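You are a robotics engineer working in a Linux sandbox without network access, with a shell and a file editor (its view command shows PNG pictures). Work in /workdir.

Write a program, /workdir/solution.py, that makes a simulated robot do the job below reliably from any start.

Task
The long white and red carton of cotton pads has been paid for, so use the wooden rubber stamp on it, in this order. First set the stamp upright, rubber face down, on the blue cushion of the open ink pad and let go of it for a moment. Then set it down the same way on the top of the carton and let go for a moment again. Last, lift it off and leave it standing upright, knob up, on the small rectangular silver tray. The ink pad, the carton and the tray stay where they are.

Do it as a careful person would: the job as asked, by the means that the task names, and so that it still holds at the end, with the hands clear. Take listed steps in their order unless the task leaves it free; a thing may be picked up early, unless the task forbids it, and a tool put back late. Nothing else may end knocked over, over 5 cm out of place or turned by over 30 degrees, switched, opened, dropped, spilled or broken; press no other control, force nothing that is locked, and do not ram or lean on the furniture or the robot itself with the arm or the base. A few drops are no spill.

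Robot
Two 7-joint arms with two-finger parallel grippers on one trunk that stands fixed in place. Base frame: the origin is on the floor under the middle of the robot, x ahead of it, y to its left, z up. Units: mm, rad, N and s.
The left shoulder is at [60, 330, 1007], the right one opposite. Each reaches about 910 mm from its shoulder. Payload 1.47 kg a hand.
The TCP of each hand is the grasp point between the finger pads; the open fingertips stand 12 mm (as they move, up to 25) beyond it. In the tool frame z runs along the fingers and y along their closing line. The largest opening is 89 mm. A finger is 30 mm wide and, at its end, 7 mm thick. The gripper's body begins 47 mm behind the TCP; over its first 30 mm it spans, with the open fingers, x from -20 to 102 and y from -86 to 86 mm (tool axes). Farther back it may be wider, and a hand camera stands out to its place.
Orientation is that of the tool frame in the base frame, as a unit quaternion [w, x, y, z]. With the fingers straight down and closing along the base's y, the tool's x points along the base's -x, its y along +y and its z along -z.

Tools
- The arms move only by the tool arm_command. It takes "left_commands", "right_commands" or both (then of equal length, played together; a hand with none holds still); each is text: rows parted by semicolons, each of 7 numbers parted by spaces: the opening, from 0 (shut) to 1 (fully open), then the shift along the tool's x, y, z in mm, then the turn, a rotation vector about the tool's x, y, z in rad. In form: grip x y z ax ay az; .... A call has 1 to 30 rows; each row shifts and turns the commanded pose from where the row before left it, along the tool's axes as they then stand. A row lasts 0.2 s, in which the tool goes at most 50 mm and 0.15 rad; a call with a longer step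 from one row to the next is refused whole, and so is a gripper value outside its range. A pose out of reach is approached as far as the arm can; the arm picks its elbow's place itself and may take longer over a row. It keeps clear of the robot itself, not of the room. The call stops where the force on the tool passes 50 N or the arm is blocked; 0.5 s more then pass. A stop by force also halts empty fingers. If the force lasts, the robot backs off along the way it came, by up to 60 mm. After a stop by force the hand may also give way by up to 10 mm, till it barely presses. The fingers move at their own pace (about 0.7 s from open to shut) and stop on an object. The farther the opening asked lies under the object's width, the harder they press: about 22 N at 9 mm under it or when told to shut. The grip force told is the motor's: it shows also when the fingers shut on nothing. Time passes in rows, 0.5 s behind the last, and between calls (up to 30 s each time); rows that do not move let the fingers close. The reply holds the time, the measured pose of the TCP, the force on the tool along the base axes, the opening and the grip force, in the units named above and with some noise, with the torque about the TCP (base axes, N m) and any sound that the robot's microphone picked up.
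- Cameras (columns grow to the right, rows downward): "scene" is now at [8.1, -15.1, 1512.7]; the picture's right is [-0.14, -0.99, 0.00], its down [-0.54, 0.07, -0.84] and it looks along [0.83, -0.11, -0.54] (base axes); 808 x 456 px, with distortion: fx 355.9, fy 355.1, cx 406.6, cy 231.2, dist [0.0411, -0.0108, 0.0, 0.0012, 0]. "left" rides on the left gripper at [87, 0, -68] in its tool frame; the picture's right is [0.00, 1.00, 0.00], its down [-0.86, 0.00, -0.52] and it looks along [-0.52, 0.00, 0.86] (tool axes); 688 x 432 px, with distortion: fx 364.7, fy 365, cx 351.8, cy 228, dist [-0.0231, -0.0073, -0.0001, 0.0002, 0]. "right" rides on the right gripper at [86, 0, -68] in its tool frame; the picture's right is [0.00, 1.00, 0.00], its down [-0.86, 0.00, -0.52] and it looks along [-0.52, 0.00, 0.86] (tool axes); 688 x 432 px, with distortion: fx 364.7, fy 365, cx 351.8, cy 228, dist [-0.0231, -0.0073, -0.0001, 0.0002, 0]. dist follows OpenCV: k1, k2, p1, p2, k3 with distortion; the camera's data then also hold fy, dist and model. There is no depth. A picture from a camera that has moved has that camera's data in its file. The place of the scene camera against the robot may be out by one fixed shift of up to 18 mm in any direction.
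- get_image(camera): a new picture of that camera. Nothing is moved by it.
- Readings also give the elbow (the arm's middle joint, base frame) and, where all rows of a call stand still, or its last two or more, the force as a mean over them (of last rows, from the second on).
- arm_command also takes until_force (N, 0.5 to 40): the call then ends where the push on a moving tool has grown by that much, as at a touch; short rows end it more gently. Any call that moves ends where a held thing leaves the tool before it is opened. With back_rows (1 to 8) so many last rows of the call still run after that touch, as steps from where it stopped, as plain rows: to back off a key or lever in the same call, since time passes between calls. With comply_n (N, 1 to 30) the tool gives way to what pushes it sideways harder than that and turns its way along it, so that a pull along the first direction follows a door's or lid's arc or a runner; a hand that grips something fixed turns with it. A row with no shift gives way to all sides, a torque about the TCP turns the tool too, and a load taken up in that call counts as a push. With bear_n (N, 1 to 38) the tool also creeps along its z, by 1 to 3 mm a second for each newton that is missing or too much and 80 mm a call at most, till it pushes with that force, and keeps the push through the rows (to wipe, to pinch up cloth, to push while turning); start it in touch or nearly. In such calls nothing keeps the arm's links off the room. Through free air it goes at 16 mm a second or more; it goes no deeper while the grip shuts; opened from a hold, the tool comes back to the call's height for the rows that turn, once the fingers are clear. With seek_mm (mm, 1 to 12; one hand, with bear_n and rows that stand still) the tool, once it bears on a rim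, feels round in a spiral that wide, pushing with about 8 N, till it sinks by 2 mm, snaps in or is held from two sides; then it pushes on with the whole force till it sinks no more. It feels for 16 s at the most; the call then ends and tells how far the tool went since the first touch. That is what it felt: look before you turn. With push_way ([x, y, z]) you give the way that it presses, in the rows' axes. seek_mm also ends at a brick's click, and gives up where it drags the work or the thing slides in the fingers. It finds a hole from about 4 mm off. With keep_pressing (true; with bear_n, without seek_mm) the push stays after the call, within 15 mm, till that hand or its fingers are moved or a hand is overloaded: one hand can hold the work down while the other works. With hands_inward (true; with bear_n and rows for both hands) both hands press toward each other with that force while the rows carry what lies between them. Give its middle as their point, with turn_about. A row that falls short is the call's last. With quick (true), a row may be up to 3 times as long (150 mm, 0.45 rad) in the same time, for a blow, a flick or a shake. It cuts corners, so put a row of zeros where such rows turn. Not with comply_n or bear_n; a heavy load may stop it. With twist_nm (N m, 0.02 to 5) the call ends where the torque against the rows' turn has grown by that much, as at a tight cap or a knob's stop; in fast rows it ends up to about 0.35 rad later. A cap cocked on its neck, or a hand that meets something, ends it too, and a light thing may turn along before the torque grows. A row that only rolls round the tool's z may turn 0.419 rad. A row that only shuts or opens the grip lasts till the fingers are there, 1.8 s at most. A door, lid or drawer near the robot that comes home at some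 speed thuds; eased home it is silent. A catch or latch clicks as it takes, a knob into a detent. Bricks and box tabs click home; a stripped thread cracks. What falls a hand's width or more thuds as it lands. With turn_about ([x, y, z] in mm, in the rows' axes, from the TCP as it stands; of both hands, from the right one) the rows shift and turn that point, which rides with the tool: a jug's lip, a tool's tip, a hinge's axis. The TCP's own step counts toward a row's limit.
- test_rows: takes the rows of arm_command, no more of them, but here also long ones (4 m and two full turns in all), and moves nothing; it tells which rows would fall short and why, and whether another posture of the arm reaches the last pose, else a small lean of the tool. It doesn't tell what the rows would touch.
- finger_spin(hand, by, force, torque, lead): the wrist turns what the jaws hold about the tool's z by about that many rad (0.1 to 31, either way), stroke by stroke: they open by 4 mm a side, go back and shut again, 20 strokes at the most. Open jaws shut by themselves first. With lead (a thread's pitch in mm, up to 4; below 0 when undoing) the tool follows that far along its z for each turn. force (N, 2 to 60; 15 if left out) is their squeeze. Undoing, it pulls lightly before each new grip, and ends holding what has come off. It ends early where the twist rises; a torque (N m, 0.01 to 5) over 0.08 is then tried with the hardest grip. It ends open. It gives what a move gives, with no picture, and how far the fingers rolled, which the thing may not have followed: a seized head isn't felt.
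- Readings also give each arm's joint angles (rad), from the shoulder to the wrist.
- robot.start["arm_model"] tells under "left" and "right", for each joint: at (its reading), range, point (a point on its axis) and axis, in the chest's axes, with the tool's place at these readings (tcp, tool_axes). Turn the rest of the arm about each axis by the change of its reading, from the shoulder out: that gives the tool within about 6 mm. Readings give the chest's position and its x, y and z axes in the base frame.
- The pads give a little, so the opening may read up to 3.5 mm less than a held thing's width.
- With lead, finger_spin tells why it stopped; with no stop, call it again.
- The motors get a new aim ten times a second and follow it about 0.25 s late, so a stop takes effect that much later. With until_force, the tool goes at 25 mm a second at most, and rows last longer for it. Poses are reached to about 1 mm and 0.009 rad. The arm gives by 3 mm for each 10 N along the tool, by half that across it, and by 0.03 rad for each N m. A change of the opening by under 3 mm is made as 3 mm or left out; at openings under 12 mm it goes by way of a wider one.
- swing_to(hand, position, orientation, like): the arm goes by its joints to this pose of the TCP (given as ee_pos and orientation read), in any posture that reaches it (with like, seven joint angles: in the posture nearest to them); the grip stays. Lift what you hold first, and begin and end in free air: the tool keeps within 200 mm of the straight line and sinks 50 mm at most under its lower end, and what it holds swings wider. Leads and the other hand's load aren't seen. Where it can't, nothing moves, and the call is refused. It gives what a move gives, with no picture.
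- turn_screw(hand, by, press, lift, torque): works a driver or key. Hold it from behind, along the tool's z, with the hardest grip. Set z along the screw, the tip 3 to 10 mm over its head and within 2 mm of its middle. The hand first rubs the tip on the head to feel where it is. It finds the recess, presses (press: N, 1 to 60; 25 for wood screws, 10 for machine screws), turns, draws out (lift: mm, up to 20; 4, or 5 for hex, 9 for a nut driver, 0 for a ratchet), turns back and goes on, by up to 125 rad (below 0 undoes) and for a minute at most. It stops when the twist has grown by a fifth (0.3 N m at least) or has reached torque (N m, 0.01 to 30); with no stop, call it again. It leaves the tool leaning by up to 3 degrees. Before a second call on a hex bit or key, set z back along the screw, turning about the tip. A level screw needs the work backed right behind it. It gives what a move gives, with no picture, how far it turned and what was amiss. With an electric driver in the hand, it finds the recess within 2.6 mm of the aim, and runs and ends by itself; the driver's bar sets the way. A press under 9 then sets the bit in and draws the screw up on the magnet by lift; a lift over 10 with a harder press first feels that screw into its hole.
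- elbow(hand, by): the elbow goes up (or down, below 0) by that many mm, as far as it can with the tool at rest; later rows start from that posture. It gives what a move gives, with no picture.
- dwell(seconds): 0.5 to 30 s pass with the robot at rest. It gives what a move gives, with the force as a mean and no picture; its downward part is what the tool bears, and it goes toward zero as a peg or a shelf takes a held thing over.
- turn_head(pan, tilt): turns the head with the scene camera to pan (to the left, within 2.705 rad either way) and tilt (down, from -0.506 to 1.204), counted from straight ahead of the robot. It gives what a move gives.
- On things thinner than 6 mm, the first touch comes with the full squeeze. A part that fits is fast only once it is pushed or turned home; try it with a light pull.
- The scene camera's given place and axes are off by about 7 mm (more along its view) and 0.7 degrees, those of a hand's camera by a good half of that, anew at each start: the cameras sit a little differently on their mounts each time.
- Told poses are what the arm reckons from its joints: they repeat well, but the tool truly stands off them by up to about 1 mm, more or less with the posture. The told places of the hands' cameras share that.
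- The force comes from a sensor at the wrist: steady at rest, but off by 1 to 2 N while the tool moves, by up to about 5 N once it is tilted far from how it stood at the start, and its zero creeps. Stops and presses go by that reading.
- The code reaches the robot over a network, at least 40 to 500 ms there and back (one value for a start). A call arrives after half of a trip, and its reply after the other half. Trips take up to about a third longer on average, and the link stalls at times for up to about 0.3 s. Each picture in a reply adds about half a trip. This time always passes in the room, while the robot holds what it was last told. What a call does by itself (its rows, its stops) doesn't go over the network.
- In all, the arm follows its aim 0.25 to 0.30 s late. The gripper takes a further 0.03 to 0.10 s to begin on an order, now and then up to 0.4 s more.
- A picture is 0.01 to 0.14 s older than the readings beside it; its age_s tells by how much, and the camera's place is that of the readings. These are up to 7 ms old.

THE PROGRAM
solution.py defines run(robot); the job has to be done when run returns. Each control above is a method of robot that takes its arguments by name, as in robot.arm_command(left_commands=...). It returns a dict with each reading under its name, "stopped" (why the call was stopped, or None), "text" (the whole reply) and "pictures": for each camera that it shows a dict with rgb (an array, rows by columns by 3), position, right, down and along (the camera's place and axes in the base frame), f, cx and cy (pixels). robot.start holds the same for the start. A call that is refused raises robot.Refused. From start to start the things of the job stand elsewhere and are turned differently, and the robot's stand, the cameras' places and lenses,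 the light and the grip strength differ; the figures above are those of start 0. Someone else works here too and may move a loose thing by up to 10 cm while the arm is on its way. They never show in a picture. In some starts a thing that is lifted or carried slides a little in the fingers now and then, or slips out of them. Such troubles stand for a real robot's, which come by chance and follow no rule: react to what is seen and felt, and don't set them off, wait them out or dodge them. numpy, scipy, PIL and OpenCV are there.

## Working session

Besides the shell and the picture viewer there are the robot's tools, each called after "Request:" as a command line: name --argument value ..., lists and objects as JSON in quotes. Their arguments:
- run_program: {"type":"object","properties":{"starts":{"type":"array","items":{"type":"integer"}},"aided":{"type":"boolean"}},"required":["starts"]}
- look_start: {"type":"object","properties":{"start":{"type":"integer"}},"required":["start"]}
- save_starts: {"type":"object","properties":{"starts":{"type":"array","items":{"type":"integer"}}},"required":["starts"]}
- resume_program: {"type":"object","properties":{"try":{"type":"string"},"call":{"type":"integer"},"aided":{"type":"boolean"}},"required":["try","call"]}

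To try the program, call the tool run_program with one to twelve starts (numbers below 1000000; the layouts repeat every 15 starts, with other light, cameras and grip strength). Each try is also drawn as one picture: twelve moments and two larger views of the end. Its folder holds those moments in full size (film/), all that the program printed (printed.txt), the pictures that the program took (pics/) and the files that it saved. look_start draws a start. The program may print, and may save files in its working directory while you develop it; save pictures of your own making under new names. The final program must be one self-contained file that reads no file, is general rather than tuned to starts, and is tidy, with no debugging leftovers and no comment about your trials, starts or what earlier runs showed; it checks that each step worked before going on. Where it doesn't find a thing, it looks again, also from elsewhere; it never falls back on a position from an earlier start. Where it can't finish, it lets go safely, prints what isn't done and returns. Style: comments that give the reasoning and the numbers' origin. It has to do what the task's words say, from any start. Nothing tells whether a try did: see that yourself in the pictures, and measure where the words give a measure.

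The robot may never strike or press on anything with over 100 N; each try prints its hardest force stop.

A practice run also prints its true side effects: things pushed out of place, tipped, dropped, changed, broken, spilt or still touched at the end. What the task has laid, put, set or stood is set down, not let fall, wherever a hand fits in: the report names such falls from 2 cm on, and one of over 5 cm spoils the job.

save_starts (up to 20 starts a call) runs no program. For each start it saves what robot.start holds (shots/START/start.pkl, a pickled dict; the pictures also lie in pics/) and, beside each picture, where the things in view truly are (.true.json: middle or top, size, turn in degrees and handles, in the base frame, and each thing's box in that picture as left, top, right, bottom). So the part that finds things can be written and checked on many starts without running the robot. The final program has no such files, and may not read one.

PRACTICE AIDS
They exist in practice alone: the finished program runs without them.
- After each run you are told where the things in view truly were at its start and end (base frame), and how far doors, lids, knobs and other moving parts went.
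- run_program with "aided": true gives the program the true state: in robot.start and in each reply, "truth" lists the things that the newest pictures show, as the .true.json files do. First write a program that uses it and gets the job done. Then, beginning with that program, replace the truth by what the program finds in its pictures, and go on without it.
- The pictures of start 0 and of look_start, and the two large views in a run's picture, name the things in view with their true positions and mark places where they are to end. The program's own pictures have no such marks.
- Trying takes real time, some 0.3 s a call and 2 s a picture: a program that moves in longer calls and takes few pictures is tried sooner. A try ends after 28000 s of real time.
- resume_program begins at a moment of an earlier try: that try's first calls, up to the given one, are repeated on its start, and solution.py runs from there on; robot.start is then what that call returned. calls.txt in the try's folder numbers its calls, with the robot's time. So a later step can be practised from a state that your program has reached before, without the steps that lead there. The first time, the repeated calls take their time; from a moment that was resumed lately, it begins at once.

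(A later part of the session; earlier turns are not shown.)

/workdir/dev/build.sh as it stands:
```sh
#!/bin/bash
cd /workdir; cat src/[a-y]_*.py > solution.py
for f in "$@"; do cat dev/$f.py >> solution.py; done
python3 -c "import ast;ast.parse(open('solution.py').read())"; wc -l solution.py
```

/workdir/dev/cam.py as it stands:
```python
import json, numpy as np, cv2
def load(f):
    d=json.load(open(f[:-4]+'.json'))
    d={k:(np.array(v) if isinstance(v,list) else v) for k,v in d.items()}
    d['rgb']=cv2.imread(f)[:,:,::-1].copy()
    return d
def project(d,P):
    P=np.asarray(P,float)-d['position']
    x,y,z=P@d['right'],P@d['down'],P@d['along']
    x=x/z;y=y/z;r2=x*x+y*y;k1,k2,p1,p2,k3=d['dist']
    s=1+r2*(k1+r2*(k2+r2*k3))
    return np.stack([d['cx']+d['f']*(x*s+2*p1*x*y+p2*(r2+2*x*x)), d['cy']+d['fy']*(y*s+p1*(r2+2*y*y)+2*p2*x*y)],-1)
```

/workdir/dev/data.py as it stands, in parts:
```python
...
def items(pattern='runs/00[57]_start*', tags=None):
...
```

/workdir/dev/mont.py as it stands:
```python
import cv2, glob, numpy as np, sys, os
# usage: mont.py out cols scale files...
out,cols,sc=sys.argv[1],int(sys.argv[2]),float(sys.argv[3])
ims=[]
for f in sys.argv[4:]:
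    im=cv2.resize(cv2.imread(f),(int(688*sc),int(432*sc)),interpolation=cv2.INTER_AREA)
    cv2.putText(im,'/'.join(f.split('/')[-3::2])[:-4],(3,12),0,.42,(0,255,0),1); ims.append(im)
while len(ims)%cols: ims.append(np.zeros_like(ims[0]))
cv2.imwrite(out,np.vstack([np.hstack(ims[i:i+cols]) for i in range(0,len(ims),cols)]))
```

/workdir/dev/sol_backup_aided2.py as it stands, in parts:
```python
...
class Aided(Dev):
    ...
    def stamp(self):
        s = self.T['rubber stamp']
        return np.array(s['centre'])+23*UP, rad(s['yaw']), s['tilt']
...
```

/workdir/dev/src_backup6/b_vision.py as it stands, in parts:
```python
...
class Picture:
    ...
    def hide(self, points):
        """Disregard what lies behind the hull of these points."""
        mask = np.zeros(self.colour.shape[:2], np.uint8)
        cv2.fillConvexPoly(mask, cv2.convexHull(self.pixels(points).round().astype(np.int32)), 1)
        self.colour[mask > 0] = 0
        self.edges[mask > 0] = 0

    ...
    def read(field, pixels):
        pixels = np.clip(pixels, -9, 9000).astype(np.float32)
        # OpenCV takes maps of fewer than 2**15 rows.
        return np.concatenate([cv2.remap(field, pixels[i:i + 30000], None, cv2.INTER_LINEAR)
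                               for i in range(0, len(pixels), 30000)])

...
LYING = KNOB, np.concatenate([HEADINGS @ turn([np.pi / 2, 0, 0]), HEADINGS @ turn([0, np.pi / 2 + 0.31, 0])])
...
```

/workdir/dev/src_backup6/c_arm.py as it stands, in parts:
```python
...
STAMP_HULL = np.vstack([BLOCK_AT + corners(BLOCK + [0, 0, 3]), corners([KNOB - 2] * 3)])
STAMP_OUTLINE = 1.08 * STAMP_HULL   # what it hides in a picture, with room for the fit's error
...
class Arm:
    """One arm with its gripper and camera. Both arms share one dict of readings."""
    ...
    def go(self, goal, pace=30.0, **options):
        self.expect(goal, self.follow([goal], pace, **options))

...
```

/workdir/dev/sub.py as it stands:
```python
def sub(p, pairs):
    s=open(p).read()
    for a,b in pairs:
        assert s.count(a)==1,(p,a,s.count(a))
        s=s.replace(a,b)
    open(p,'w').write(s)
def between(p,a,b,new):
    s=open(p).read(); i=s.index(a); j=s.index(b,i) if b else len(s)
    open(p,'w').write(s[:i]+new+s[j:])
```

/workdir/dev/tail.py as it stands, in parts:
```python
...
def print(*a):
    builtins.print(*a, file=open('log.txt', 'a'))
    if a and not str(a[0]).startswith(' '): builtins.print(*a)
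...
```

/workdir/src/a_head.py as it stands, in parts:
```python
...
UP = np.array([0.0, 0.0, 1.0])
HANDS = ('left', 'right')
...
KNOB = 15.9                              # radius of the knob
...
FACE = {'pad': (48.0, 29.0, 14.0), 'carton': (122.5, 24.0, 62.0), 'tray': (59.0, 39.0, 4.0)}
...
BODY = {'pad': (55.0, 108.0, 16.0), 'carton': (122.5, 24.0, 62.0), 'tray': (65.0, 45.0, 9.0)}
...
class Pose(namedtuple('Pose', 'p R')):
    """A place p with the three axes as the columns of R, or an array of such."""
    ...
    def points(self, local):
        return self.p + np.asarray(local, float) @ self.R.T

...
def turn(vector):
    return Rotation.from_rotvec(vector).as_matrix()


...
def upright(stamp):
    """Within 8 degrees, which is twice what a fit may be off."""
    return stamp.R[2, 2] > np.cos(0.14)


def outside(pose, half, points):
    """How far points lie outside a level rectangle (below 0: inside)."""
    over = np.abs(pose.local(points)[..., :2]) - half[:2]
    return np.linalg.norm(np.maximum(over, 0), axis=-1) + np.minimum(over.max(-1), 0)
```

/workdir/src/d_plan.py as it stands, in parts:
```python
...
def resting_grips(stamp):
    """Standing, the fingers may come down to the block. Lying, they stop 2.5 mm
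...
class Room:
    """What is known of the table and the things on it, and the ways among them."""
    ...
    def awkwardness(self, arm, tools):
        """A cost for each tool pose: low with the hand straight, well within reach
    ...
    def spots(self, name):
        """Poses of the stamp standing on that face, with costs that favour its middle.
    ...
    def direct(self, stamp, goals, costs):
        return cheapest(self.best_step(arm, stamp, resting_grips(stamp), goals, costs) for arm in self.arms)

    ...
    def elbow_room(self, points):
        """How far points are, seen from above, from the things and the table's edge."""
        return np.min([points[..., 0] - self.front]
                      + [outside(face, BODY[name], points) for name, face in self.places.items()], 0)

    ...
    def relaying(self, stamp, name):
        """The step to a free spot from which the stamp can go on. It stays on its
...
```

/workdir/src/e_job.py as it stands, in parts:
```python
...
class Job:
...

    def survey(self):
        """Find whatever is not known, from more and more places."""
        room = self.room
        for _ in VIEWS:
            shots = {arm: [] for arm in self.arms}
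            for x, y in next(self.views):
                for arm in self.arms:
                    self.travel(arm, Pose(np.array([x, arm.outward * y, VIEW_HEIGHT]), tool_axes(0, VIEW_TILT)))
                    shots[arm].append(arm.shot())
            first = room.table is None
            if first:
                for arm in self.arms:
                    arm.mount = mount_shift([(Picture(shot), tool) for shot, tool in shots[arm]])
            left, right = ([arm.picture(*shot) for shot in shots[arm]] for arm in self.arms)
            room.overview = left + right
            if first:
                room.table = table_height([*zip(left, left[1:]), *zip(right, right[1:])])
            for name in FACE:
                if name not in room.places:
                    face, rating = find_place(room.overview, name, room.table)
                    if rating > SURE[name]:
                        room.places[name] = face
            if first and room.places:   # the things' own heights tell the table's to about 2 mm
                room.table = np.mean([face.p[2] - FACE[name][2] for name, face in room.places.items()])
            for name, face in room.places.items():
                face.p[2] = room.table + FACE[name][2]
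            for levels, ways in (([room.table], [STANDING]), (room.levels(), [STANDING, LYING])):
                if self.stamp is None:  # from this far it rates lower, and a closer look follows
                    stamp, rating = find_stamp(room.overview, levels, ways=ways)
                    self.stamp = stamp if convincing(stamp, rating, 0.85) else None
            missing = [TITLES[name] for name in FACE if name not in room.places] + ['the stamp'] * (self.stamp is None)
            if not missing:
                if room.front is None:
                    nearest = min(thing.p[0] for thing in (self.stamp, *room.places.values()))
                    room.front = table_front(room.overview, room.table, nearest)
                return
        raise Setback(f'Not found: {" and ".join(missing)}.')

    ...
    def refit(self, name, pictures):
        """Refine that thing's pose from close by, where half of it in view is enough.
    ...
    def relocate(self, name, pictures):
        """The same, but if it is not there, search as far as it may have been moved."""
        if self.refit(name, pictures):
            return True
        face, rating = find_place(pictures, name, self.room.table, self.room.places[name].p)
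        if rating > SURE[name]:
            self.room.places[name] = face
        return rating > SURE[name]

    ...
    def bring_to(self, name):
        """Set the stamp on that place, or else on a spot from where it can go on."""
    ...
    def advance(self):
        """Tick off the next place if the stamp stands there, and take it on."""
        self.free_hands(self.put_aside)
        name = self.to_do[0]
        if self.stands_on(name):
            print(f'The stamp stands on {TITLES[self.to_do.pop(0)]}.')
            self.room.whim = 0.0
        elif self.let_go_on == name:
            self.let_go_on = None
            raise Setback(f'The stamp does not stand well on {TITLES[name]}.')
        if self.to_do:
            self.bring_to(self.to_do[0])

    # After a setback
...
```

```bash
cd /workdir; grep -n " 164.3 s\| 243.1 s\| 155.1 s\| 153.0 s" runs/025_start400/calls.txt; grep " 183.3 s\| 255.1 s\| 176.2 s" runs/023_start215/calls.txt; cat dev/tail_drop.py | head -30; cat > solution.py <<'E'
def run(robot):
    print(sorted(robot.start))
    for camera in ('right', 'scene'):
        r = robot.get_image(camera=camera)
        print([t for t in r.get('truth', []) if t['name'] == 'rubber stamp'])
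E
```

```text
60:60 153.0 s arm_command
61:61 155.1 s arm_command
64:64 164.3 s arm_command
96:96 243.1 s arm_command
74 176.2 s arm_command
76 183.3 s arm_command
106 255.1 s arm_command


# ---- practice only: open the hand in mid-carry once, to exercise the search and the regrips
_plan = {}
_follow = Arm.follow
def follow(self, path, pace=30.0, **o):
    if self.load is not None and len(path) > 4 and not _plan.get('done'):
        _plan['n'] = _plan.get('n', 0) + 1
        if _plan['n'] >= _plan['leg']:
            _plan['done'] = True
            k = max(1, int(len(path) * _plan['share']))
            _follow(self, path[:k], pace)
            t = self.pose
            print('  PRACTICE DROP at', _r(t.p))
            _follow(self, [Pose(t.p + 15 * UP, t.R @ turn([_plan['a'], _plan['b'], 0]))], pace)
            self.opening = 0.6
            self.robot.arm_command(**self.as_commands([np.zeros(6)]))
            self.opening = SHUT
            self.call('arm_command', **self.as_commands([np.zeros(6)]))
    return _follow(self, path, pace, **o)
Arm.follow = follow
_run = run
def run(robot):
    g = np.random.default_rng(int(abs(robot.start['left_ee_pos'][0] * 1000 + robot.start['right_ee_pos'][1] * 10)))
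    _plan.update(leg=int(g.integers(1, 4)), share=g.uniform(0.3, 0.8), a=g.choice([-.5, .5]) * g.integers(2), b=g.choice([-.5, .5]))
    print('  PLAN', _plan)
    _run(robot)
```

Request:
resume_program --try "025_start400" --call 64 --aided true

```text
start 400: the program ran to its end; ended at 166 s after 2 calls; force stops 0; side effects: stamp tipped; stamp is still touched; picture: runs/026_start400/film.png
truly, at the start (base frame, mm): rubber stamp middle [564.0, -261.0, 839.0], turned 57.0 degrees; ink pad top [616.0, -103.0, 814.0], turned -105.0 degrees; cotton pad carton middle [763.0, -605.0, 831.0], turned -93.0 degrees; silver tray top [645.0, 325.0, 804.0], turned 67.0 degrees; ink pad middle [651.0, -112.0, 808.0], turned -105.0 degrees; silver display tray middle [645.0, 325.0, 804.0], turned 67.0 degrees
truly, at the end (base frame, mm): rubber stamp middle [780.0, -606.0, 945.0], turned 89.0 degrees; ink pad top [616.0, -103.0, 814.0], turned -105.0 degrees; cotton pad carton middle [763.0, -605.0, 831.0], turned -93.0 degrees; silver tray top [645.0, 325.0, 804.0], turned 67.0 degrees; coil winder crank middle [1003.0, -620.0, 903.0], turned to 0.0 degrees (shut 0.0, open 360.0); hammer middle [875.0, -750.0, 816.0], turned -90.0 degrees; copper wire reel middle [1034.0, -570.0, 848.0], turned to 0.0 degrees (shut 0.0, open 360.0); punch guide middle [1035.0, -795.0, 836.0], turned to -0.0 degrees (shut 0.0, open 100.0); stamping jig middle [1030.0, -795.0, 821.0], turned -90.0 degrees; silver display tray middle [645.0, 325.0, 804.0], turned 67.0 degrees; hole press ram middle [1020.0, -950.0, 921.0], slid to 0.0 (shut 0.0, open 28.0); clear cord bag middle [1001.0, -252.0, 822.0]
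truly, parts that move: copper wire reel turns from 0 (shut) to 360 (open) degrees: 0 at the start, 0 to 0 on the way, 0 at the end; punch guide turns from 0 (shut) to 100 (open) degrees: -0 at the start, -0 to -0 on the way, -0 at the end; coil winder crank turns from 0 (shut) to 360 (open) degrees: 0 at the start, 0 to 0 on the way, 0 at the end; hole press ram slides from 0 (shut) to 28 (open) mm: 0 at the start, 0 to 0 on the way, 0 at the end
['arm_model', 'chest axes', 'chest position', 'head pan, tilt', 'left_ee_pos', 'left_elbow', 'left_finger_force', 'left_ft_force', 'left_ft_torque', 'left_grip_width', 'left_joint angles', 'left_orientation', 'pictures', "right joints allow a turn about the tool's z of", 'right_ee_pos', 'right_elbow', 'right_finger_force', 'right_ft_force', 'right_ft_torque', 'right_grip_width', 'right_joint angles', 'right_orientation', 'stopped', 'text', 'time_s', 'truth']
[{'name': 'rubber stamp', 'centre': [780.0, -606.0, 945.0], 'size': [62.0, 32.0, 78.0], 'yaw': 89.0, 'tilt': 48, 'foot_top_z': [906.0, 984.0]}]
[{'name': 'rubber stamp', 'centre': [780.0, -606.0, 945.0], 'size': [62.0, 32.0, 78.0], 'yaw': 89.0, 'tilt': 48, 'foot_top_z': [906.0, 984.0]}]
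```

Request:
resume_program --try "025_start400" --call 96 --aided true

```text
start 400: the program ran to its end; ended at 247 s after 2 calls; force stops 0; side effects: stamp is still touched; picture: runs/027_start400/film.png
truly, at the start (base frame, mm): rubber stamp middle [564.0, -261.0, 839.0], turned 57.0 degrees; ink pad top [616.0, -103.0, 814.0], turned -105.0 degrees; cotton pad carton middle [763.0, -605.0, 831.0], turned -93.0 degrees; silver tray top [645.0, 325.0, 804.0], turned 67.0 degrees; ink pad middle [651.0, -112.0, 808.0], turned -105.0 degrees; silver display tray middle [645.0, 325.0, 804.0], turned 67.0 degrees
truly, at the end (base frame, mm): rubber stamp middle [760.0, -608.0, 941.0], turned 91.0 degrees; ink pad top [616.0, -103.0, 814.0], turned -105.0 degrees; cotton pad carton middle [761.0, -605.0, 831.0], turned -92.0 degrees; silver tray top [645.0, 325.0, 804.0], turned 67.0 degrees; coil winder crank middle [1003.0, -620.0, 903.0], turned to 0.0 degrees (shut 0.0, open 360.0); hammer middle [875.0, -750.0, 816.0], turned -90.0 degrees; copper wire reel middle [1034.0, -570.0, 848.0], turned to 0.0 degrees (shut 0.0, open 360.0); punch guide middle [1035.0, -795.0, 836.0], turned to -0.0 degrees (shut 0.0, open 100.0); stamping jig middle [1030.0, -795.0, 821.0], turned -90.0 degrees; silver display tray middle [645.0, 325.0, 804.0], turned 67.0 degrees; hole press ram middle [1020.0, -950.0, 921.0], slid to 0.0 (shut 0.0, open 28.0)
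truly, parts that move: coil winder crank turns from 0 (shut) to 360 (open) degrees: 0 at the start, 0 to 0 on the way, 0 at the end; copper wire reel turns from 0 (shut) to 360 (open) degrees: 0 at the start, 0 to 0 on the way, 0 at the end; punch guide turns from 0 (shut) to 100 (open) degrees: -0 at the start, -0 to -0 on the way, -0 at the end; hole press ram slides from 0 (shut) to 28 (open) mm: 0 at the start, 0 to 0 on the way, 0 at the end
['arm_model', 'chest axes', 'chest position', 'head pan, tilt', 'left_ee_pos', 'left_elbow', 'left_finger_force', 'left_ft_force', 'left_ft_torque', 'left_grip_width', 'left_joint angles', 'left_orientation', 'pictures', "right joints allow a turn about the tool's z of", 'right_ee_pos', 'right_elbow', 'right_finger_force', 'right_ft_force', 'right_ft_torque', 'right_grip_width', 'right_joint angles', 'right_orientation', 'stopped', 'text', 'time_s', 'truth']
[{'name': 'rubber stamp', 'centre': [760.0, -608.0, 941.0], 'size': [62.0, 32.0, 78.0], 'yaw': 91.0, 'tilt': 8, 'foot_top_z': [898.0, 984.0]}]
[{'name': 'rubber stamp', 'centre': [760.0, -608.0, 941.0], 'size': [62.0, 32.0, 78.0], 'yaw': 91.0, 'tilt': 8, 'foot_top_z': [898.0, 984.0]}]
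```

Request:
resume_program --try "023_start215" --call 76 --aided true

```text
start 215: the program ran to its end; ended at 184 s after 2 calls; force stops 0; side effects: stamp is still touched; picture: runs/028_start215/film.png
truly, at the start (base frame, mm): rubber stamp middle [659.0, -349.0, 839.0], turned -100.0 degrees; ink pad top [632.0, -47.0, 814.0], turned -165.0 degrees; cotton pad carton middle [665.0, -606.0, 831.0], turned 53.0 degrees; silver tray top [655.0, 117.0, 804.0], turned -86.0 degrees; ink pad middle [642.0, -82.0, 808.0], turned -165.0 degrees; silver display tray middle [655.0, 117.0, 804.0], turned -86.0 degrees
truly, at the end (base frame, mm): rubber stamp middle [674.0, -612.0, 943.0], turned 53.0 degrees; ink pad top [632.0, -47.0, 814.0], turned -165.0 degrees; cotton pad carton middle [665.0, -606.0, 831.0], turned 53.0 degrees; silver tray top [655.0, 117.0, 804.0], turned -86.0 degrees; hammer middle [875.0, -650.0, 816.0], turned -90.0 degrees; coil winder crank middle [1003.0, -520.0, 903.0], turned to 0.0 degrees (shut 0.0, open 360.0); punch guide middle [1035.0, -695.0, 836.0], turned to -0.0 degrees (shut 0.0, open 100.0); copper wire reel middle [1034.0, -470.0, 848.0], turned to 0.0 degrees (shut 0.0, open 360.0); stamping jig middle [1030.0, -695.0, 821.0], turned -90.0 degrees; pliers middle [891.0, -923.0, 808.0], turned 0.0 degrees; hole press ram middle [1020.0, -850.0, 921.0], slid to 0.0 (shut 0.0, open 28.0)
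truly, parts that move: coil winder crank turns from 0 (shut) to 360 (open) degrees: 0 at the start, 0 to 0 on the way, 0 at the end; copper wire reel turns from 0 (shut) to 360 (open) degrees: 0 at the start, 0 to 0 on the way, 0 at the end; punch guide turns from 0 (shut) to 100 (open) degrees: -0 at the start, -0 to -0 on the way, -0 at the end; hole press ram slides from 0 (shut) to 28 (open) mm: 0 at the start, 0 to 0 on the way, 0 at the end
['arm_model', 'chest axes', 'chest position', 'head pan, tilt', 'left_ee_pos', 'left_elbow', 'left_finger_force', 'left_ft_force', 'left_ft_torque', 'left_grip_width', 'left_joint angles', 'left_orientation', 'pictures', "right joints allow a turn about the tool's z of", 'right_ee_pos', 'right_elbow', 'right_finger_force', 'right_ft_force', 'right_ft_torque', 'right_grip_width', 'right_joint angles', 'right_orientation', 'stopped', 'text', 'time_s', 'truth']
[{'name': 'rubber stamp', 'centre': [674.0, -612.0, 943.0], 'size': [62.0, 32.0, 78.0], 'yaw': 53.0, 'tilt': 36, 'foot_top_z': [901.0, 985.0]}]
[{'name': 'rubber stamp', 'centre': [674.0, -612.0, 943.0], 'size': [62.0, 32.0, 78.0], 'yaw': 53.0, 'tilt': 36, 'foot_top_z': [901.0, 985.0]}]
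```

```bash
cd /workdir; dev/build.sh tail >/dev/null; ls runs/026_start400/pics runs/027_start400/pics runs/028_start215/pics | grep png | tr '\n' ' '; python3 dev/mont.py /tmp/a.png 3 0.75 $(for r in 026_start400 028_start215 027_start400; do ls $PWD/runs/$r/pics/*right.png | tail -1; done) $(for r in 026_start400 028_start215 027_start400; do ls $PWD/runs/$r/pics/*scene.png | tail -1; done)
```

```text
083_right.png 084_scene.png 124_right.png 125_scene.png 097_right.png 098_scene.png 
```

View /tmp/a.png

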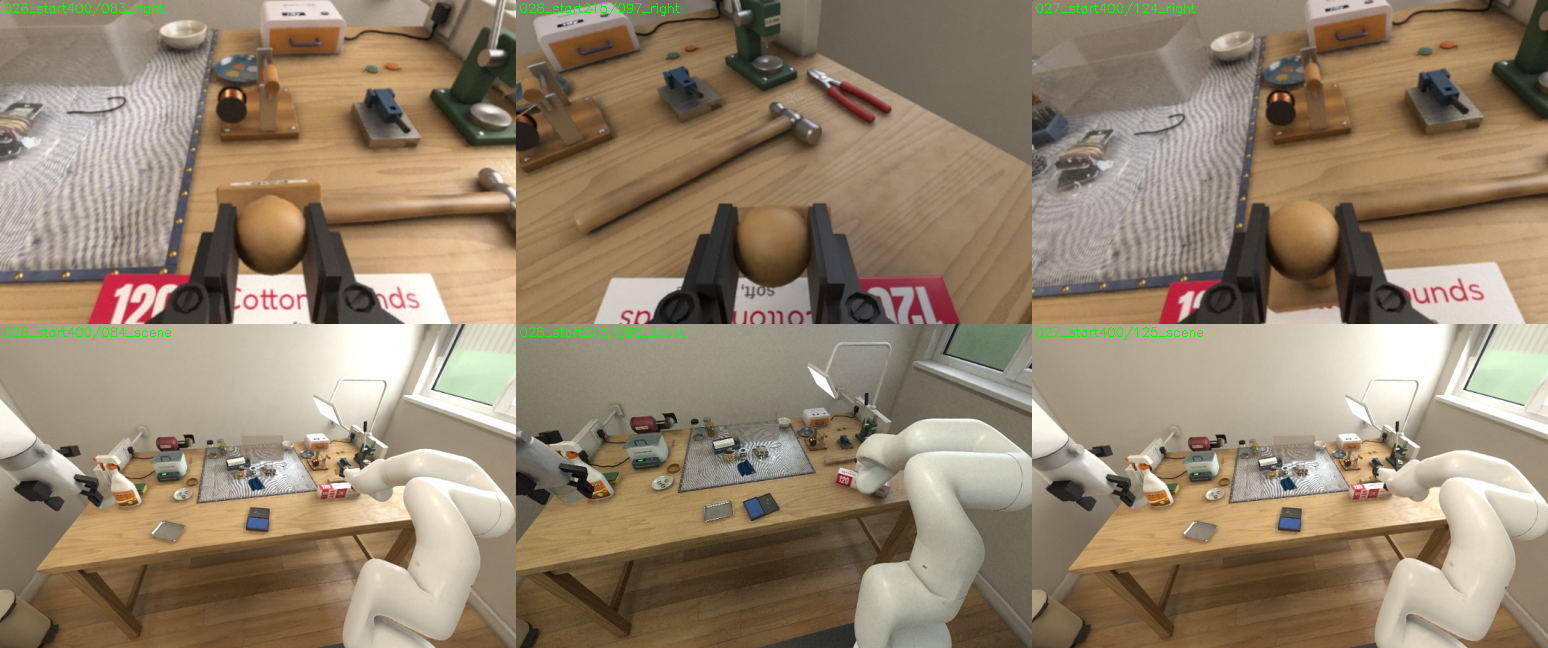

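```bash
cd /workdir; cat > dev/lying.py <<'E'
import sys,glob,re,numpy as np
for d in sorted(sum([glob.glob(a) for a in sys.argv[1:]],[])):
    try: L=open(d+'/log.txt').read().split('\n')
    except: continue
    cur=None
    for l in L:
        m=re.search(r"TAKE (\w+) cost (\S+) tilt (\d+)/(\d+).*goal \(\[(.*?)\], 'yaw', (\S+), 'lean', (\S+)\)",l)
        if m:
            cur=dict(t=(int(m[3]),int(m[4])),goal=np.array(eval(m[5])),lean=float(m[7]),yaw=float(m[6]),g=[]) if abs(int(m[3])-int(m[4]))>5 else None
            continue
        if not cur: continue
        m=re.search(r" p=\[(.*?)\] h(\S+) t(\S+) F=.* w=(\S+) g=(\S+)",l)
        if m and 18<float(m[4])<35: cur['w']=m[4]; cur['g']=m[5]; cur['h']=float(m[2])
        m=re.search(r"pic \d+ look_back \[\('rubber', \[(.*?)\], (\S+), (\d+)\)",l)
        if m:
            e=np.array(eval(m[1]))-cur['goal']; h=np.radians(cur['h'])
            print(d[5:],cur['t'],'z',round(cur['goal'][2]),'w',cur['w'],'g',cur['g'],'blockyaw',round((cur['yaw']-cur['h']+90)%180-90),'fwd',round(e[0]*np.cos(h)+e[1]*np.sin(h)),'side',round(-e[0]*np.sin(h)+e[1]*np.cos(h)),'tilt',m[3]); cur=None
        elif l and not l.startswith(' '):
            if 'w' in cur: print(d[5:],cur['t'],'z',round(cur['goal'][2]),'w',cur['w'],'g',cur['g'],l[:40])
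            cur=None
E
python3 dev/lying.py 'runs/0*'
```

```text
010_start4 (28, 80) z 924 w 31.2 g 25.5 Lost sight of the carton.
010_start4 (28, 80) z 924 w 30.5 g 26.0 Lost sight of the carton.
010_start4 (28, 80) z 924 w 31.2 g 25.6 Lost sight of the carton.
010_start4 (28, 80) z 924 w 31.2 g 25.6 Lost sight of the carton.
010_start4 (28, 80) z 924 w 30.5 g 25.8 Lost sight of the carton.
010_start4 (28, 80) z 924 w 31.2 g 26.2 Lost sight of the carton.
010_start5 (28, 80) z 924 w 31.6 g 23.2 The stamp has slipped out of the right h
011_start13 (22, 68) z 878 w 30.8 g 24.6 The stamp stands on the ink pad.
011_start14 (28, 76) z 876 w 30.8 g 27.5 The stamp stands on the ink pad.
011_start2 (8, 92) z 870 w 31.2 g 28.1 The stamp stands on the tray.
011_start8 (22, 68) z 875 w 31.1 g 27.6 The stamp stands on the ink pad.
012_start19 (28, 80) z 925 w 30.4 g 25.0 The stamp stands on the carton.
012_start2 (16, 74) z 868 w 30.7 g 28.0 The stamp stands on the tray.
012_start24 (16, 74) z 875 w 30.7 g 27.4 The stamp stands on the ink pad.
012_start24 (28, 80) z 865 w 30.3 g 0.0 The stamp has slipped out of the left ha
012_start24 (28, 80) z 865 w 30.3 g 0.1 The stamp has slipped out of the left ha
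012_start24 (28, 80) z 865 w 30.7 g 27.6 The stamp stands on the tray.
012_start25 (34, 74) z 866 w 26.5 g 22.2 The stamp met nothing to stand on.
012_start7 (16, 74) z 924 w 30.7 g 26.2 The stamp has slipped out of the right h
013_start24 (16, 74) z 875 w 30.0 g 27.6 blockyaw 90 fwd -4 side -8 tilt 0
013_start25 (28, 80) z 866 w 31.5 g 21.9 The stamp has slipped out of the left ha
013_start25 (28, 80) z 866 w 31.2 g 21.9 The left arm refused a move: it found no
013_start25 (34, 74) z 866 w 30.8 g 22.0 The left arm refused a move: it found no
013_start25 (28, 80) z 866 w 30.8 g 22.0 The left arm refused a move: it found no
013_start25 (34, 74) z 866 w 30.8 g 22.0 The stamp has slipped out of the left ha
013_start26 (5, 95) z 876 w 31.2 g 23.8 blockyaw 90 fwd 3 side 0 tilt 0
013_start27 (16, 74) z 876 w 31.3 g 24.1 blockyaw 90 fwd -3 side -6 tilt 0
013_start28 (5, 95) z 876 w 30.7 g 28.1 blockyaw -90 fwd 2 side 0 tilt 0
013_start30 (34, 62) z 878 w 31.2 g 27.9 blockyaw -80 fwd 2 side 0 tilt 0
013_start31 (16, 74) z 879 w 31.2 g 23.6 blockyaw 90 fwd -2 side 0 tilt 0
013_start33 (5, 95) z 876 w 31.2 g 27.8 The stamp has slipped out of the right h
013_start33 (16, 74) z 876 w 30.8 g 27.8 The stamp has slipped out of the left ha
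018_start207 (16, 74) z 865 w 31.4 g 22.8 blockyaw 90 fwd 1 side -5 tilt 0
018_start208 (16, 74) z 868 w 31.1 g 24.1 The stamp has slipped out of the right h
018_start210 (5, 95) z 925 w 31.4 g 27.6 The right arm refused a move: it found n
018_start210 (5, 95) z 925 w 30.7 g 27.8 The right arm refused a move: it found n
018_start210 (5, 95) z 925 w 30.7 g 27.4 The right arm refused a move: it found n
018_start210 (5, 95) z 925 w 31.4 g 27.6 The stamp has slipped out of the right h
018_start210 (5, 95) z 925 w 30.4 g 27.8 blockyaw 90 fwd -2 side -5 tilt 0
018_start210 (15, 21) z 867 w 30.7 g 27.4 blockyaw 20 fwd 2 side -3 tilt 0
023_start214 (16, 74) z 875 w 30.3 g 0.0 The stamp has slipped out of the left ha
023_start214 (16, 74) z 875 w 31.1 g 24.0 blockyaw 89 fwd 3 side 1 tilt 0
023_start215 (16, 74) z 926 w 30.8 g 28.2 The stamp met nothing to stand on.
023_start215 (22, 79) z 926 w 30.5 g 28.0 blockyaw 86 fwd -1 side 2 tilt 0
023_start217 (16, 74) z 868 w 30.8 g 27.7 blockyaw 90 fwd 1 side 2 tilt 0
023_start218 (22, 77) z 866 w 31.3 g 27.7 The stamp has slipped out of the right h
023_start218 (8, 82) z 866 w 30.7 g 27.9 blockyaw 90 fwd -2 side 1 tilt 0
023_start222 (28, 80) z 866 w 31.3 g 24.2 blockyaw 0 fwd -1 side 1 tilt 0
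025_start306 (8, 82) z 868 w 30.4 g 22.1 The right arm refused a move: it found n
025_start400 (16, 74) z 923 w 30.8 g 28.1 The stamp met nothing to stand on.
025_start400 (16, 74) z 923 w 30.8 g 28.1 blockyaw -90 fwd -1 side -2 tilt 0
025_start403 (28, 80) z 926 w 31.3 g 28.0 blockyaw 0 fwd 3 side 0 tilt 0
025_start403 (5, 95) z 868 w 31.3 g 27.4 blockyaw -90 fwd -1 side -1 tilt 0
025_start405 (16, 74) z 923 w 30.5 g 27.8 blockyaw 90 fwd -1 side 4 tilt 0
025_start409 (28, 80) z 924 w 31.3 g 0.5 The stamp has slipped out of the right h
```

```bash
cd /workdir; sed -e 's/ if abs(int(m\[3\])-int(m\[4\]))>5 else None//' dev/lying.py > dev/alldel.py; python3 dev/alldel.py 'runs/013*' 'runs/018*' 'runs/019*' 'runs/023*' 'runs/025*' | grep fwd > /tmp/del.txt; wc -l /tmp/del.txt; python3 - <<'E'
import re,collections
c=collections.Counter()
for l in open('/tmp/del.txt'):
    m=re.search(r"\((\d+), (\d+)\) z (\d+).*blockyaw (\S+) fwd (\S+) side (\S+) tilt (\d+)",l)
    t0,t1,z,by,f,s,t=map(int,m.groups())
    if z>900: c[(t0,t1)]+=1
    if max(abs(f),abs(s))>6 or t: print(l.strip())
print(sorted(c.items()))
E
grep -l "does not stand well" runs/*/printed.txt
```

```text
133 /tmp/del.txt
013_start24 (16, 74) z 875 w 30.0 g 27.6 blockyaw 90 fwd -4 side -8 tilt 0
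013_start26 (22, 22) z 924 w 30.5 g 23.7 blockyaw -86 fwd -82 side -10 tilt 0
013_start27 (52, 52) z 866 w 29.9 g 23.4 blockyaw 73 fwd 7 side -3 tilt 0
013_start33 (22, 22) z 876 w 30.4 g 28.1 blockyaw 76 fwd 0 side 9 tilt 0
013_start33 (15, 15) z 924 w 30.4 g 28.0 blockyaw 85 fwd -2 side 8 tilt 0
018_start206 (38, 38) z 867 w 30.4 g 26.3 blockyaw -64 fwd -10 side -3 tilt 0
018_start210 (52, 52) z 867 w 29.4 g 28.2 blockyaw -48 fwd 14 side 10 tilt 11
018_start211 (45, 45) z 867 w 30.4 g 28.2 blockyaw 77 fwd -2 side -7 tilt 0
023_start212 (38, 38) z 869 w 30.4 g 27.7 blockyaw -60 fwd -5 side 9 tilt 0
023_start219 (15, 15) z 867 w 30.2 g 27.8 blockyaw 43 fwd 2 side -12 tilt 0
023_start220 (52, 52) z 866 w 30.8 g 27.5 blockyaw -27 fwd 6 side 7 tilt 0
023_start221 (38, 38) z 864 w 30.0 g 27.4 blockyaw -60 fwd 0 side -15 tilt 0
025_start401 (38, 38) z 864 w 30.5 g 23.4 blockyaw -65 fwd -9 side -8 tilt 0
025_start407 (38, 38) z 868 w 30.8 g 27.4 blockyaw -60 fwd -9 side 2 tilt 0
025_start409 (15, 15) z 924 w 29.9 g 27.8 blockyaw -82 fwd 0 side -7 tilt 0
[((5, 95), 1), ((15, 15), 25), ((16, 74), 2), ((22, 22), 8), ((22, 79), 1), ((28, 80), 1), ((30, 30), 5), ((38, 38), 1)]
runs/015_start106/printed.txt
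runs/018_start210/printed.txt
```

```bash
cd /workdir; cat dev/layouts.py | head -40; ls -t dev/t[0-9]*.py | head -8; grep -l "relaying" dev/t*.py
```

```text
exec(open('/workdir/dev/lib.py').read())
LAY={}
for m in items(tags=['survey']):
    k=int(m['run'].split('start')[1])
    if k>=15: continue
    LAY.setdefault(k,{}).update({n:t for n,t in m['T'].items() if n not in LAY.get(k,{})})
if __name__=='__main__':
    for k in sorted(LAY):
        print(k,{n:(t.get('top',t.get('centre')),t['yaw']) for n,t in LAY[k].items()})
dev/t306.py
dev/t220.py
dev/t40.py
dev/t39.py
dev/t38.py
dev/t37.py
dev/t36.py
dev/t35.py
dev/t21.py
```

```bash
cd /workdir; cat > dev/padfirst.py <<'E'
exec(open('/workdir/dev/lib2.py').read())
import pickle,re,os
from multiprocessing import Pool
start=pickle.load(open(sorted(glob.glob('shots/*/start.pkl'))[0],'rb'))
LAY={}
for d in sorted(glob.glob('runs/018*')+glob.glob('runs/023*')):
    k=int(d.split('start')[1])%15; t=open(d+'/log.txt').read()
    P={}
    for n in FACE:
        m=re.search(r"find_place \('%s', 6, \(\[(.*?)\], 'yaw', (\S+),"%n,t)
        p=np.array(eval(m[1])); p[2]=800+FACE[n][2]; P[n]=Pose(p,turn(np.radians(float(m[2]))*UP))
    LAY[k]=(P,float(re.search(r"table_front \((\S+),",t)[1]))
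def one(k):
    g=np.random.default_rng(k)
    room=Room([Arm(None,s,dict(start)) for s in HANDS]); room.table=800.; room.places,room.front=LAY[k]
    out=[]
    while len(out)<16:
        s=g.uniform(0,1); p=room.places['pad'].p*(1-s)+room.places['carton'].p*s
        p=np.array([max(p[0],min(room.front+170,720) if .2<s<.8 else 0)+g.normal(0,35),p[1]+g.normal(0,35),800+KNOB])
        st=Pose(p,LYING[1][g.integers(72) if g.random()<.8 else 72+g.integers(72)])
        if room.elbow_room(st.points(STAMP_HULL)).min()<0: continue
        out.append([room.direct(st,*room.spots(n)).cost for n in ('pad','carton')])
    return k,np.array(out)
with Pool(2) as p: R=p.map(one,sorted(LAY))
for k,o in R: print(k,'pad',np.isfinite(o[:,0]).sum(),'carton',np.isfinite(o[:,1]).sum(),'only carton',(np.isinf(o[:,0])&np.isfinite(o[:,1])).sum(),'median',np.round(np.median(o,0),1))
E
time python3 dev/padfirst.py
```

```text
0 pad 13 carton 14 only carton 1 median [12.3 11.7]
1 pad 15 carton 14 only carton 0 median [13.2 11.1]
2 pad 11 carton 13 only carton 2 median [14.  12.5]
3 pad 13 carton 13 only carton 0 median [16.9 14.9]
4 pad 13 carton 12 only carton 0 median [12.3 11.1]
5 pad 14 carton 14 only carton 0 median [11.7  9.7]
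6 pad 14 carton 10 only carton 0 median [10.9 12.9]
7 pad 11 carton 11 only carton 0 median [13.  16.3]
8 pad 16 carton 16 only carton 0 median [10.1  9.8]
9 pad 15 carton 15 only carton 0 median [11.6 10.1]
10 pad 13 carton 13 only carton 0 median [11.1  9.1]
11 pad 11 carton 11 only carton 0 median [15.7 11.6]
12 pad 16 carton 16 only carton 0 median [12.2 11.2]
13 pad 12 carton 12 only carton 0 median [12.2 13. ]
14 pad 10 carton 11 only carton 1 median [15.6 13.4]
real	0m6.246s
user	0m10.969s
sys	0m0.175s
```

```bash
cd /workdir; python3 - <<'E'
s=open('dev/padfirst.py').read()
s=s.replace("out.append([room.direct(st,*room.spots(n)).cost for n in ('pad','carton')])","""c=[room.direct(st,*room.spots(n)).cost for n in ('pad','carton')]
        out.append(c)
        if np.isinf(c[0]):
            picks=[np.isfinite(room.awkwardness(a,resting_grips(st))).sum() for a in room.arms]
            r=[room.relaying(st,n).cost for n in ('pad','carton')]
            cg=outside(room.places['carton'],BODY['carton'],st.p)
            print(k,np.round(st.p[:2]),'axis',round(np.degrees(np.arctan2(st.R[1,2],st.R[0,2]))),'knob-carton',round(float(cg)),'picks',[int(x) for x in picks],'direct',np.round(c,1),'relay',np.round(r,1),flush=True)""")
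s=s.replace("for k,o in R: print","for k,o in []: print")
open('dev/padfirst2.py','w').write(s)
E
time python3 dev/padfirst2.py
```

```text
0 [ 752. -268.] axis -120 knob-carton 132 picks [0, 14] direct [ inf 17.5] relay [18.  18.9]
2 [621.  -9.] axis 10 knob-carton 75 picks [30, 30] direct [inf inf] relay [16.5 17.9]
0 [ 767. -110.] axis 115 knob-carton 235 picks [2, 1] direct [inf inf] relay [19.4 18.8]
0 [ 732. -253.] axis 180 knob-carton 119 picks [0, 12] direct [inf inf] relay [17.9 17.3]
1 [ 712. -273.] axis 20 knob-carton 85 picks [0, 33] direct [inf inf] relay [17.  19.4]
2 [716.  44.] axis -95 knob-carton 31 picks [13, 1] direct [inf inf] relay [17.1 16.4]
4 [ 753. -536.] axis -80 knob-carton 72 picks [0, 3] direct [inf inf] relay [23.9 24.2]
4 [669. -25.] axis 10 knob-carton 332 picks [27, 27] direct [inf inf] relay [19.5 19.3]
2 [ 770. -102.] axis -105 knob-carton 27 picks [0, 1] direct [inf inf] relay [27.  27.4]
4 [ 764. -243.] axis 90 knob-carton 129 picks [0, 5] direct [inf inf] relay [18.4 18. ]
5 [ 759. -417.] axis -115 knob-carton 84 picks [0, 9] direct [inf inf] relay [19.9 18.4]
2 [671. -53.] axis -65 knob-carton 24 picks [5, 5] direct [ inf 16.6] relay [24. 24.]
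5 [ 778. -172.] axis 95 knob-carton 325 picks [0, 3] direct [inf inf] relay [18.4 16.7]
2 [676. -47.] axis -65 knob-carton 19 picks [2, 2] direct [ inf 17.4] relay [25.  24.9]
3 [ 687. -420.] axis -150 knob-carton 22 picks [0, 14] direct [inf inf] relay [17.1 18.7]
6 [ 769. -401.] axis 70 knob-carton 106 picks [0, 6] direct [inf inf] relay [15.6 15.6]
3 [ 584. -444.] axis 80 knob-carton 36 picks [0, 13] direct [inf inf] relay [23.2 24.8]
3 [ 695. -265.] axis -155 knob-carton 81 picks [0, 19] direct [inf inf] relay [15.  16.6]
6 [ 730. -406.] axis -30 knob-carton 73 picks [0, 12] direct [inf inf] relay [19.5 19.8]
9 [ 679. -242.] axis 5 knob-carton 94 picks [0, 32] direct [inf inf] relay [15.3 20.7]
7 [721.   3.] axis -75 knob-carton 156 picks [21, 2] direct [inf inf] relay [16.7 18. ]
10 [ 707. -265.] axis 40 knob-carton 219 picks [0, 33] direct [inf inf] relay [16.2 18.4]
7 [735.  18.] axis 70 knob-carton 176 picks [0, 18] direct [inf inf] relay [15.6 17. ]
10 [ 680. -515.] axis -100 knob-carton 63 picks [0, 22] direct [inf inf] relay [19.  21.2]
7 [704. 122.] axis -5 knob-carton 238 picks [24, 7] direct [inf inf] relay [19.5 17.4]
10 [ 737. -370.] axis -20 knob-carton 111 picks [0, 27] direct [inf inf] relay [16.2 18.4]
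7 [738.  40.] axis -20 knob-carton 195 picks [24, 11] direct [inf inf] relay [20.  17.9]
7 [749. -57.] axis -40 knob-carton 126 picks [15, 14] direct [inf inf] relay [20.5 18.5]
11 [ 796. -223.] axis -95 knob-carton 29 picks [0, 0] direct [inf inf] relay [inf inf]
13 [ 734. -218.] axis 55 knob-carton 96 picks [0, 12] direct [inf inf] relay [18.3 17.8]
13 [ 692. -236.] axis -105 knob-carton 80 picks [0, 25] direct [inf inf] relay [17.5 17. ]
11 [ 758. -156.] axis 10 knob-carton 36 picks [0, 12] direct [inf inf] relay [inf inf]
13 [ 731. -204.] axis -155 knob-carton 111 picks [0, 13] direct [inf inf] relay [16.5 15.9]
11 [ 800. -264.] axis 160 knob-carton 21 picks [0, 2] direct [inf inf] relay [25.6 26.9]
11 [ 811. -266.] axis -140 knob-carton 31 picks [0, 3] direct [inf inf] relay [20.6 22.8]
13 [765. -80.] axis 90 knob-carton 235 picks [0, 6] direct [inf inf] relay [18.3 20.4]
11 [ 684. -174.] axis 5 knob-carton 41 picks [5, 30] direct [inf inf] relay [21.5 24.4]
14 [ 755. -318.] axis 170 knob-carton 56 picks [0, 9] direct [inf inf] relay [14.9 16.7]
14 [ 577. -336.] axis -10 knob-carton 38 picks [0, 33] direct [inf inf] relay [16.  20.7]
14 [ 676. -268.] axis -75 knob-carton 30 picks [0, 31] direct [inf inf] relay [16.9 20. ]
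14 [ 685. -289.] axis -50 knob-carton 19 picks [0, 4] direct [ inf 10.7] relay [18.2 16.9]
14 [ 709. -154.] axis 60 knob-carton 149 picks [0, 28] direct [inf inf] relay [16.1 19.8]
14 [ 673. -216.] axis -95 knob-carton 80 picks [0, 32] direct [inf inf] relay [16.6 17.7]
real	1m13.520s
user	2m11.413s
sys	0m0.276s
```

```bash
cd /workdir; python3 - <<'E'
exec(open('dev/sub.py').read())
sub('src/e_job.py',[("""        if self.to_do:
            self.bring_to(self.to_do[0])
""","""        # Lifted lying, the stamp may swing about its knob and then topple when it is
        # let go. That is harmless on the low pad, so it is inked anew before the carton.
        if self.to_do[:1] == ['carton'] and not upright(self.stamp):
            self.to_do.insert(0, 'pad')
        if self.to_do:
            self.bring_to(self.to_do[0])
""")])
E
dev/build.sh tail; tail -3 runs/024_start306/calls.txt
```

```text
1448 solution.py
118 248.8 s arm_command
119 248.9 s get_image
120 255.2 s swing_to
```

Request:
resume_program --try "024_start306" --call 118 --aided true

```text
start 306: the program ran to its end; ended at 1372 s after 602 calls; force stops 0; side effects: none; picture: runs/029_start306/film.png
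truly, at the start (base frame, mm): rubber stamp middle [618.0, -351.0, 839.0], turned 43.0 degrees; ink pad top [577.0, -17.0, 814.0], turned -65.0 degrees; cotton pad carton middle [615.0, -565.0, 831.0], turned 70.0 degrees; silver tray top [618.0, 283.0, 804.0], turned -99.0 degrees; ink pad middle [610.0, -2.0, 808.0], turned -65.0 degrees
truly, at the end (base frame, mm): rubber stamp middle [622.0, 286.0, 843.0], turned -96.0 degrees; ink pad top [529.0, 9.0, 814.0], turned -85.0 degrees; cotton pad carton middle [615.0, -565.0, 831.0], turned 70.0 degrees; silver tray top [618.0, 283.0, 804.0], turned -99.0 degrees; silver display tray middle [618.0, 283.0, 804.0], turned -99.0 degrees
truly, parts that move: spray bottle trigger turns from 0 (shut) to 20 (open) degrees: -0 at the start, -0 to -0 on the way, -0 at the end; coil winder crank turns from 0 (shut) to 360 (open) degrees: 0 at the start, 0 to 0 on the way, 0 at the end; copper wire reel turns from 0 (shut) to 360 (open) degrees: 0 at the start, 0 to 0 on the way, 0 at the end; punch case lid turns from 0 (shut) to 105 (open) degrees: -0 at the start, -0 to -0 on the way, -0 at the end
Not found: the tray.
Not found: the tray.
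Not found: the tray.
Not found: the tray.
Not found: the tray.
Not found: the tray.
Not found: the tray.
Not found: the tray.
Not found: the tray.
Not found: the tray.
Not found: the tray.
Not found: the tray.
Not found: the tray.
Not found: the tray.
Not found: the tray.
Not found: the tray.
Not found: the tray.
Not found: the tray.
Not found: the tray.
Not found: the tray.
Not found: the tray.
Not found: the tray.
Not found: the tray.
Not found: the tray.
Not found: the tray.
Not done: standing the stamp on the ink pad and then on the carton and then on the tray.
```

```bash
cd /workdir; python3 - <<'E'
exec(open('dev/sub.py').read())
sub('src/e_job.py',[("""            room.overview = left + right
""","""            room.overview = left + right
            self.hide_stamp(room.overview)
"""),
("""    def survey(self):
""","""    def hide_stamp(self, pictures):
        \"\"\"Disregard the stamp if its place is known: it may rest on the thing looked for.\"\"\"
        if self.stamp is not None:
            for picture in pictures:
                picture.hide(self.stamp.points(STAMP_OUTLINE))

    def survey(self):
"""),
("""        if self.refit(name, pictures):
            return True
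        face, rating""","""        self.hide_stamp(pictures)
        if self.refit(name, pictures):
            return True
        face, rating"""),
("""            self.stamp = stamp
            for picture in pictures:
                picture.hide(stamp.points(STAMP_OUTLINE))
        self.relocate""","""            self.stamp = stamp
        self.relocate""")])
E
dev/build.sh tail; grep -n "find_place\|find_stamp" runs/029_start306/log.txt | head -9 | cut -c1-120
```

```text
1454 solution.py
16:     find_place ('pad', 6, ([904.6, -156.8, 852.4], 'yaw', 15.0, 'lean', 0.0), 0.91) 7.4s
17:     find_place ('carton', 6, ([619.0, -572.1, 862.9], 'yaw', 69.6, 'lean', 0.0), 0.96) 4.7s
18:     find_place ('tray', 6, ([605.4, -0.1, 818.6], 'yaw', 96.4, 'lean', 0.0), 0.54) 6.3s
19:     find_stamp (6, ([620.9, 273.1, 877.7], 'yaw', 84.8, 'lean', 0.0), 0.56) 8.4s
32:     find_place ('tray', 6, ([601.7, 2.1, 815.2], 'yaw', 95.5, 'lean', 0.0), 0.54) 8.3s
46:     find_place ('tray', 6, ([605.6, -1.9, 820.7], 'yaw', 96.1, 'lean', 0.0), 0.54) 8.0s
59:     find_place ('tray', 6, ([597.2, 5.5, 821.5], 'yaw', 95.6, 'lean', 0.0), 0.56) 6.5s
73:     find_place ('tray', 6, ([906.4, 286.8, 815.3], 'yaw', -7.5, 'lean', 0.0), 0.56) 7.3s
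86:     find_place ('tray', 6, ([596.8, 3.5, 818.3], 'yaw', 95.9, 'lean', 0.0), 0.57) 4.8s
```

Request:
resume_program --try "024_start306" --call 118 --aided true

```text
start 306: the program ran to its end; ended at 629 s after 155 calls; force stops 0; side effects: none; picture: runs/030_start306/film.png
truly, at the start (base frame, mm): rubber stamp middle [618.0, -351.0, 839.0], turned 43.0 degrees; ink pad top [577.0, -17.0, 814.0], turned -65.0 degrees; cotton pad carton middle [615.0, -565.0, 831.0], turned 70.0 degrees; silver tray top [618.0, 283.0, 804.0], turned -99.0 degrees; ink pad middle [610.0, -2.0, 808.0], turned -65.0 degrees
truly, at the end (base frame, mm): rubber stamp middle [606.0, 280.0, 843.0], turned -73.0 degrees; ink pad top [529.0, 9.0, 814.0], turned -85.0 degrees; cotton pad carton middle [615.0, -565.0, 831.0], turned 70.0 degrees; silver tray top [618.0, 283.0, 804.0], turned -99.0 degrees; silver display tray middle [618.0, 283.0, 804.0], turned -99.0 degrees
truly, parts that move: spray bottle trigger turns from 0 (shut) to 20 (open) degrees: -0 at the start, -0 to -0 on the way, -0 at the end; coil winder crank turns from 0 (shut) to 360 (open) degrees: 0 at the start, 0 to 0 on the way, 0 at the end; punch case lid turns from 0 (shut) to 105 (open) degrees: -0 at the start, -0 to -0 on the way, -0 at the end
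Not found: the tray.
This grip no longer reaches the ink pad.
No grip gets the stamp to the ink pad.
No grip gets the stamp to the ink pad.
No grip gets the stamp to the ink pad.
No grip gets the stamp to the ink pad.
No grip gets the stamp to the ink pad.
No grip gets the stamp to the ink pad.
No grip gets the stamp to the ink pad.
No grip gets the stamp to the ink pad.
No grip gets the stamp to the ink pad.
No grip gets the stamp to the ink pad.
No grip gets the stamp to the ink pad.
No grip gets the stamp to the ink pad.
No grip gets the stamp to the ink pad.
No grip gets the stamp to the ink pad.
No grip gets the stamp to the ink pad.
No grip gets the stamp to the ink pad.
No grip gets the stamp to the ink pad.
No grip gets the stamp to the ink pad.
No grip gets the stamp to the ink pad.
No grip gets the stamp to the ink pad.
No grip gets the stamp to the ink pad.
No grip gets the stamp to the ink pad.
No grip gets the stamp to the ink pad.
Not done: standing the stamp on the ink pad and then on the carton and then on the tray.
```

```bash
cd /workdir; grep -n "find_place\|find_stamp\|mount\|table_\|refit" runs/030_start306/log.txt | head -22 | cut -c1-120; python3 dev/mont.py /tmp/a.png 3 0.7 $(ls $PWD/runs/030_start306/pics/*.png | head -6)
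```

```text
13:     mount_shift [2.7, 9.4, -11.1] 0.5s
14:     mount_shift [11.0, 9.2, -3.8] 0.5s
15:     table_height 803.7207443004484 3.6s
16:     find_place ('pad', 6, ([908.3, -154.7, 846.5], 'yaw', 15.2, 'lean', 0.0), 0.9) 7.5s
17:     find_place ('carton', 6, ([619.6, -572.1, 861.6], 'yaw', 69.5, 'lean', 0.0), 0.96) 5.9s
18:     find_place ('tray', 6, ([905.8, 285.9, 816.3], 'yaw', 172.5, 'lean', 0.0), 0.56) 8.2s
19:     find_stamp (6, ([621.1, 272.4, 877.3], 'yaw', 85.3, 'lean', 0.0), 0.55) 8.4s
32:     find_place ('tray', 6, ([618.6, 268.8, 812.8], 'yaw', 80.4, 'lean', 0.0), 0.72) 8.0s
46:     find_place ('tray', 6, ([616.9, 271.0, 815.5], 'yaw', 81.9, 'lean', 0.0), 0.91) 6.1s
47:     table_front (543.8753859289698, np.float64(816.0442269272248)) 0.1s
52:     find_stamp (1, ([631.0, 284.3, 872.0], 'yaw', 83.9, 'lean', 0.0), 0.56) 1.2s
64:     refit pad False 0.46 [19.5, 7.6, 0.0] [927.7, -147.2, 830.0]
69:     refit pad False 0.77 [9.8, 14.3, 0.0] [918.1, -140.4, 830.0]
70:     find_place ('pad', 1, ([918.2, -140.4, 830.0], 'yaw', 16.2, 'lean', 0.0), 0.77) 0.2s
86:     find_stamp (2, ([604.7, 266.2, 878.0], 'yaw', 106.4, 'lean', 0.0), 0.53) 3.2s
92:     find_stamp (2, ([604.6, 265.9, 877.8], 'yaw', 108.9, 'lean', 0.0), 0.5) 3.0s
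98:     find_stamp (2, ([604.5, 265.9, 878.9], 'yaw', 108.4, 'lean', 0.0), 0.5) 2.8s
104:     find_stamp (2, ([604.7, 265.8, 878.9], 'yaw', 108.6, 'lean', 0.0), 0.5) 3.4s
110:     find_stamp (2, ([604.5, 265.8, 878.3], 'yaw', 108.3, 'lean', 0.0), 0.5) 3.1s
116:     find_stamp (2, ([604.6, 265.6, 878.3], 'yaw', 108.9, 'lean', 0.0), 0.5) 2.9s
122:     find_stamp (2, ([604.5, 265.9, 878.4], 'yaw', 108.2, 'lean', 0.0), 0.5) 2.9s
128:     find_stamp (2, ([604.6, 265.9, 878.3], 'yaw', 108.4, 'lean', 0.0), 0.51) 3.1s
```

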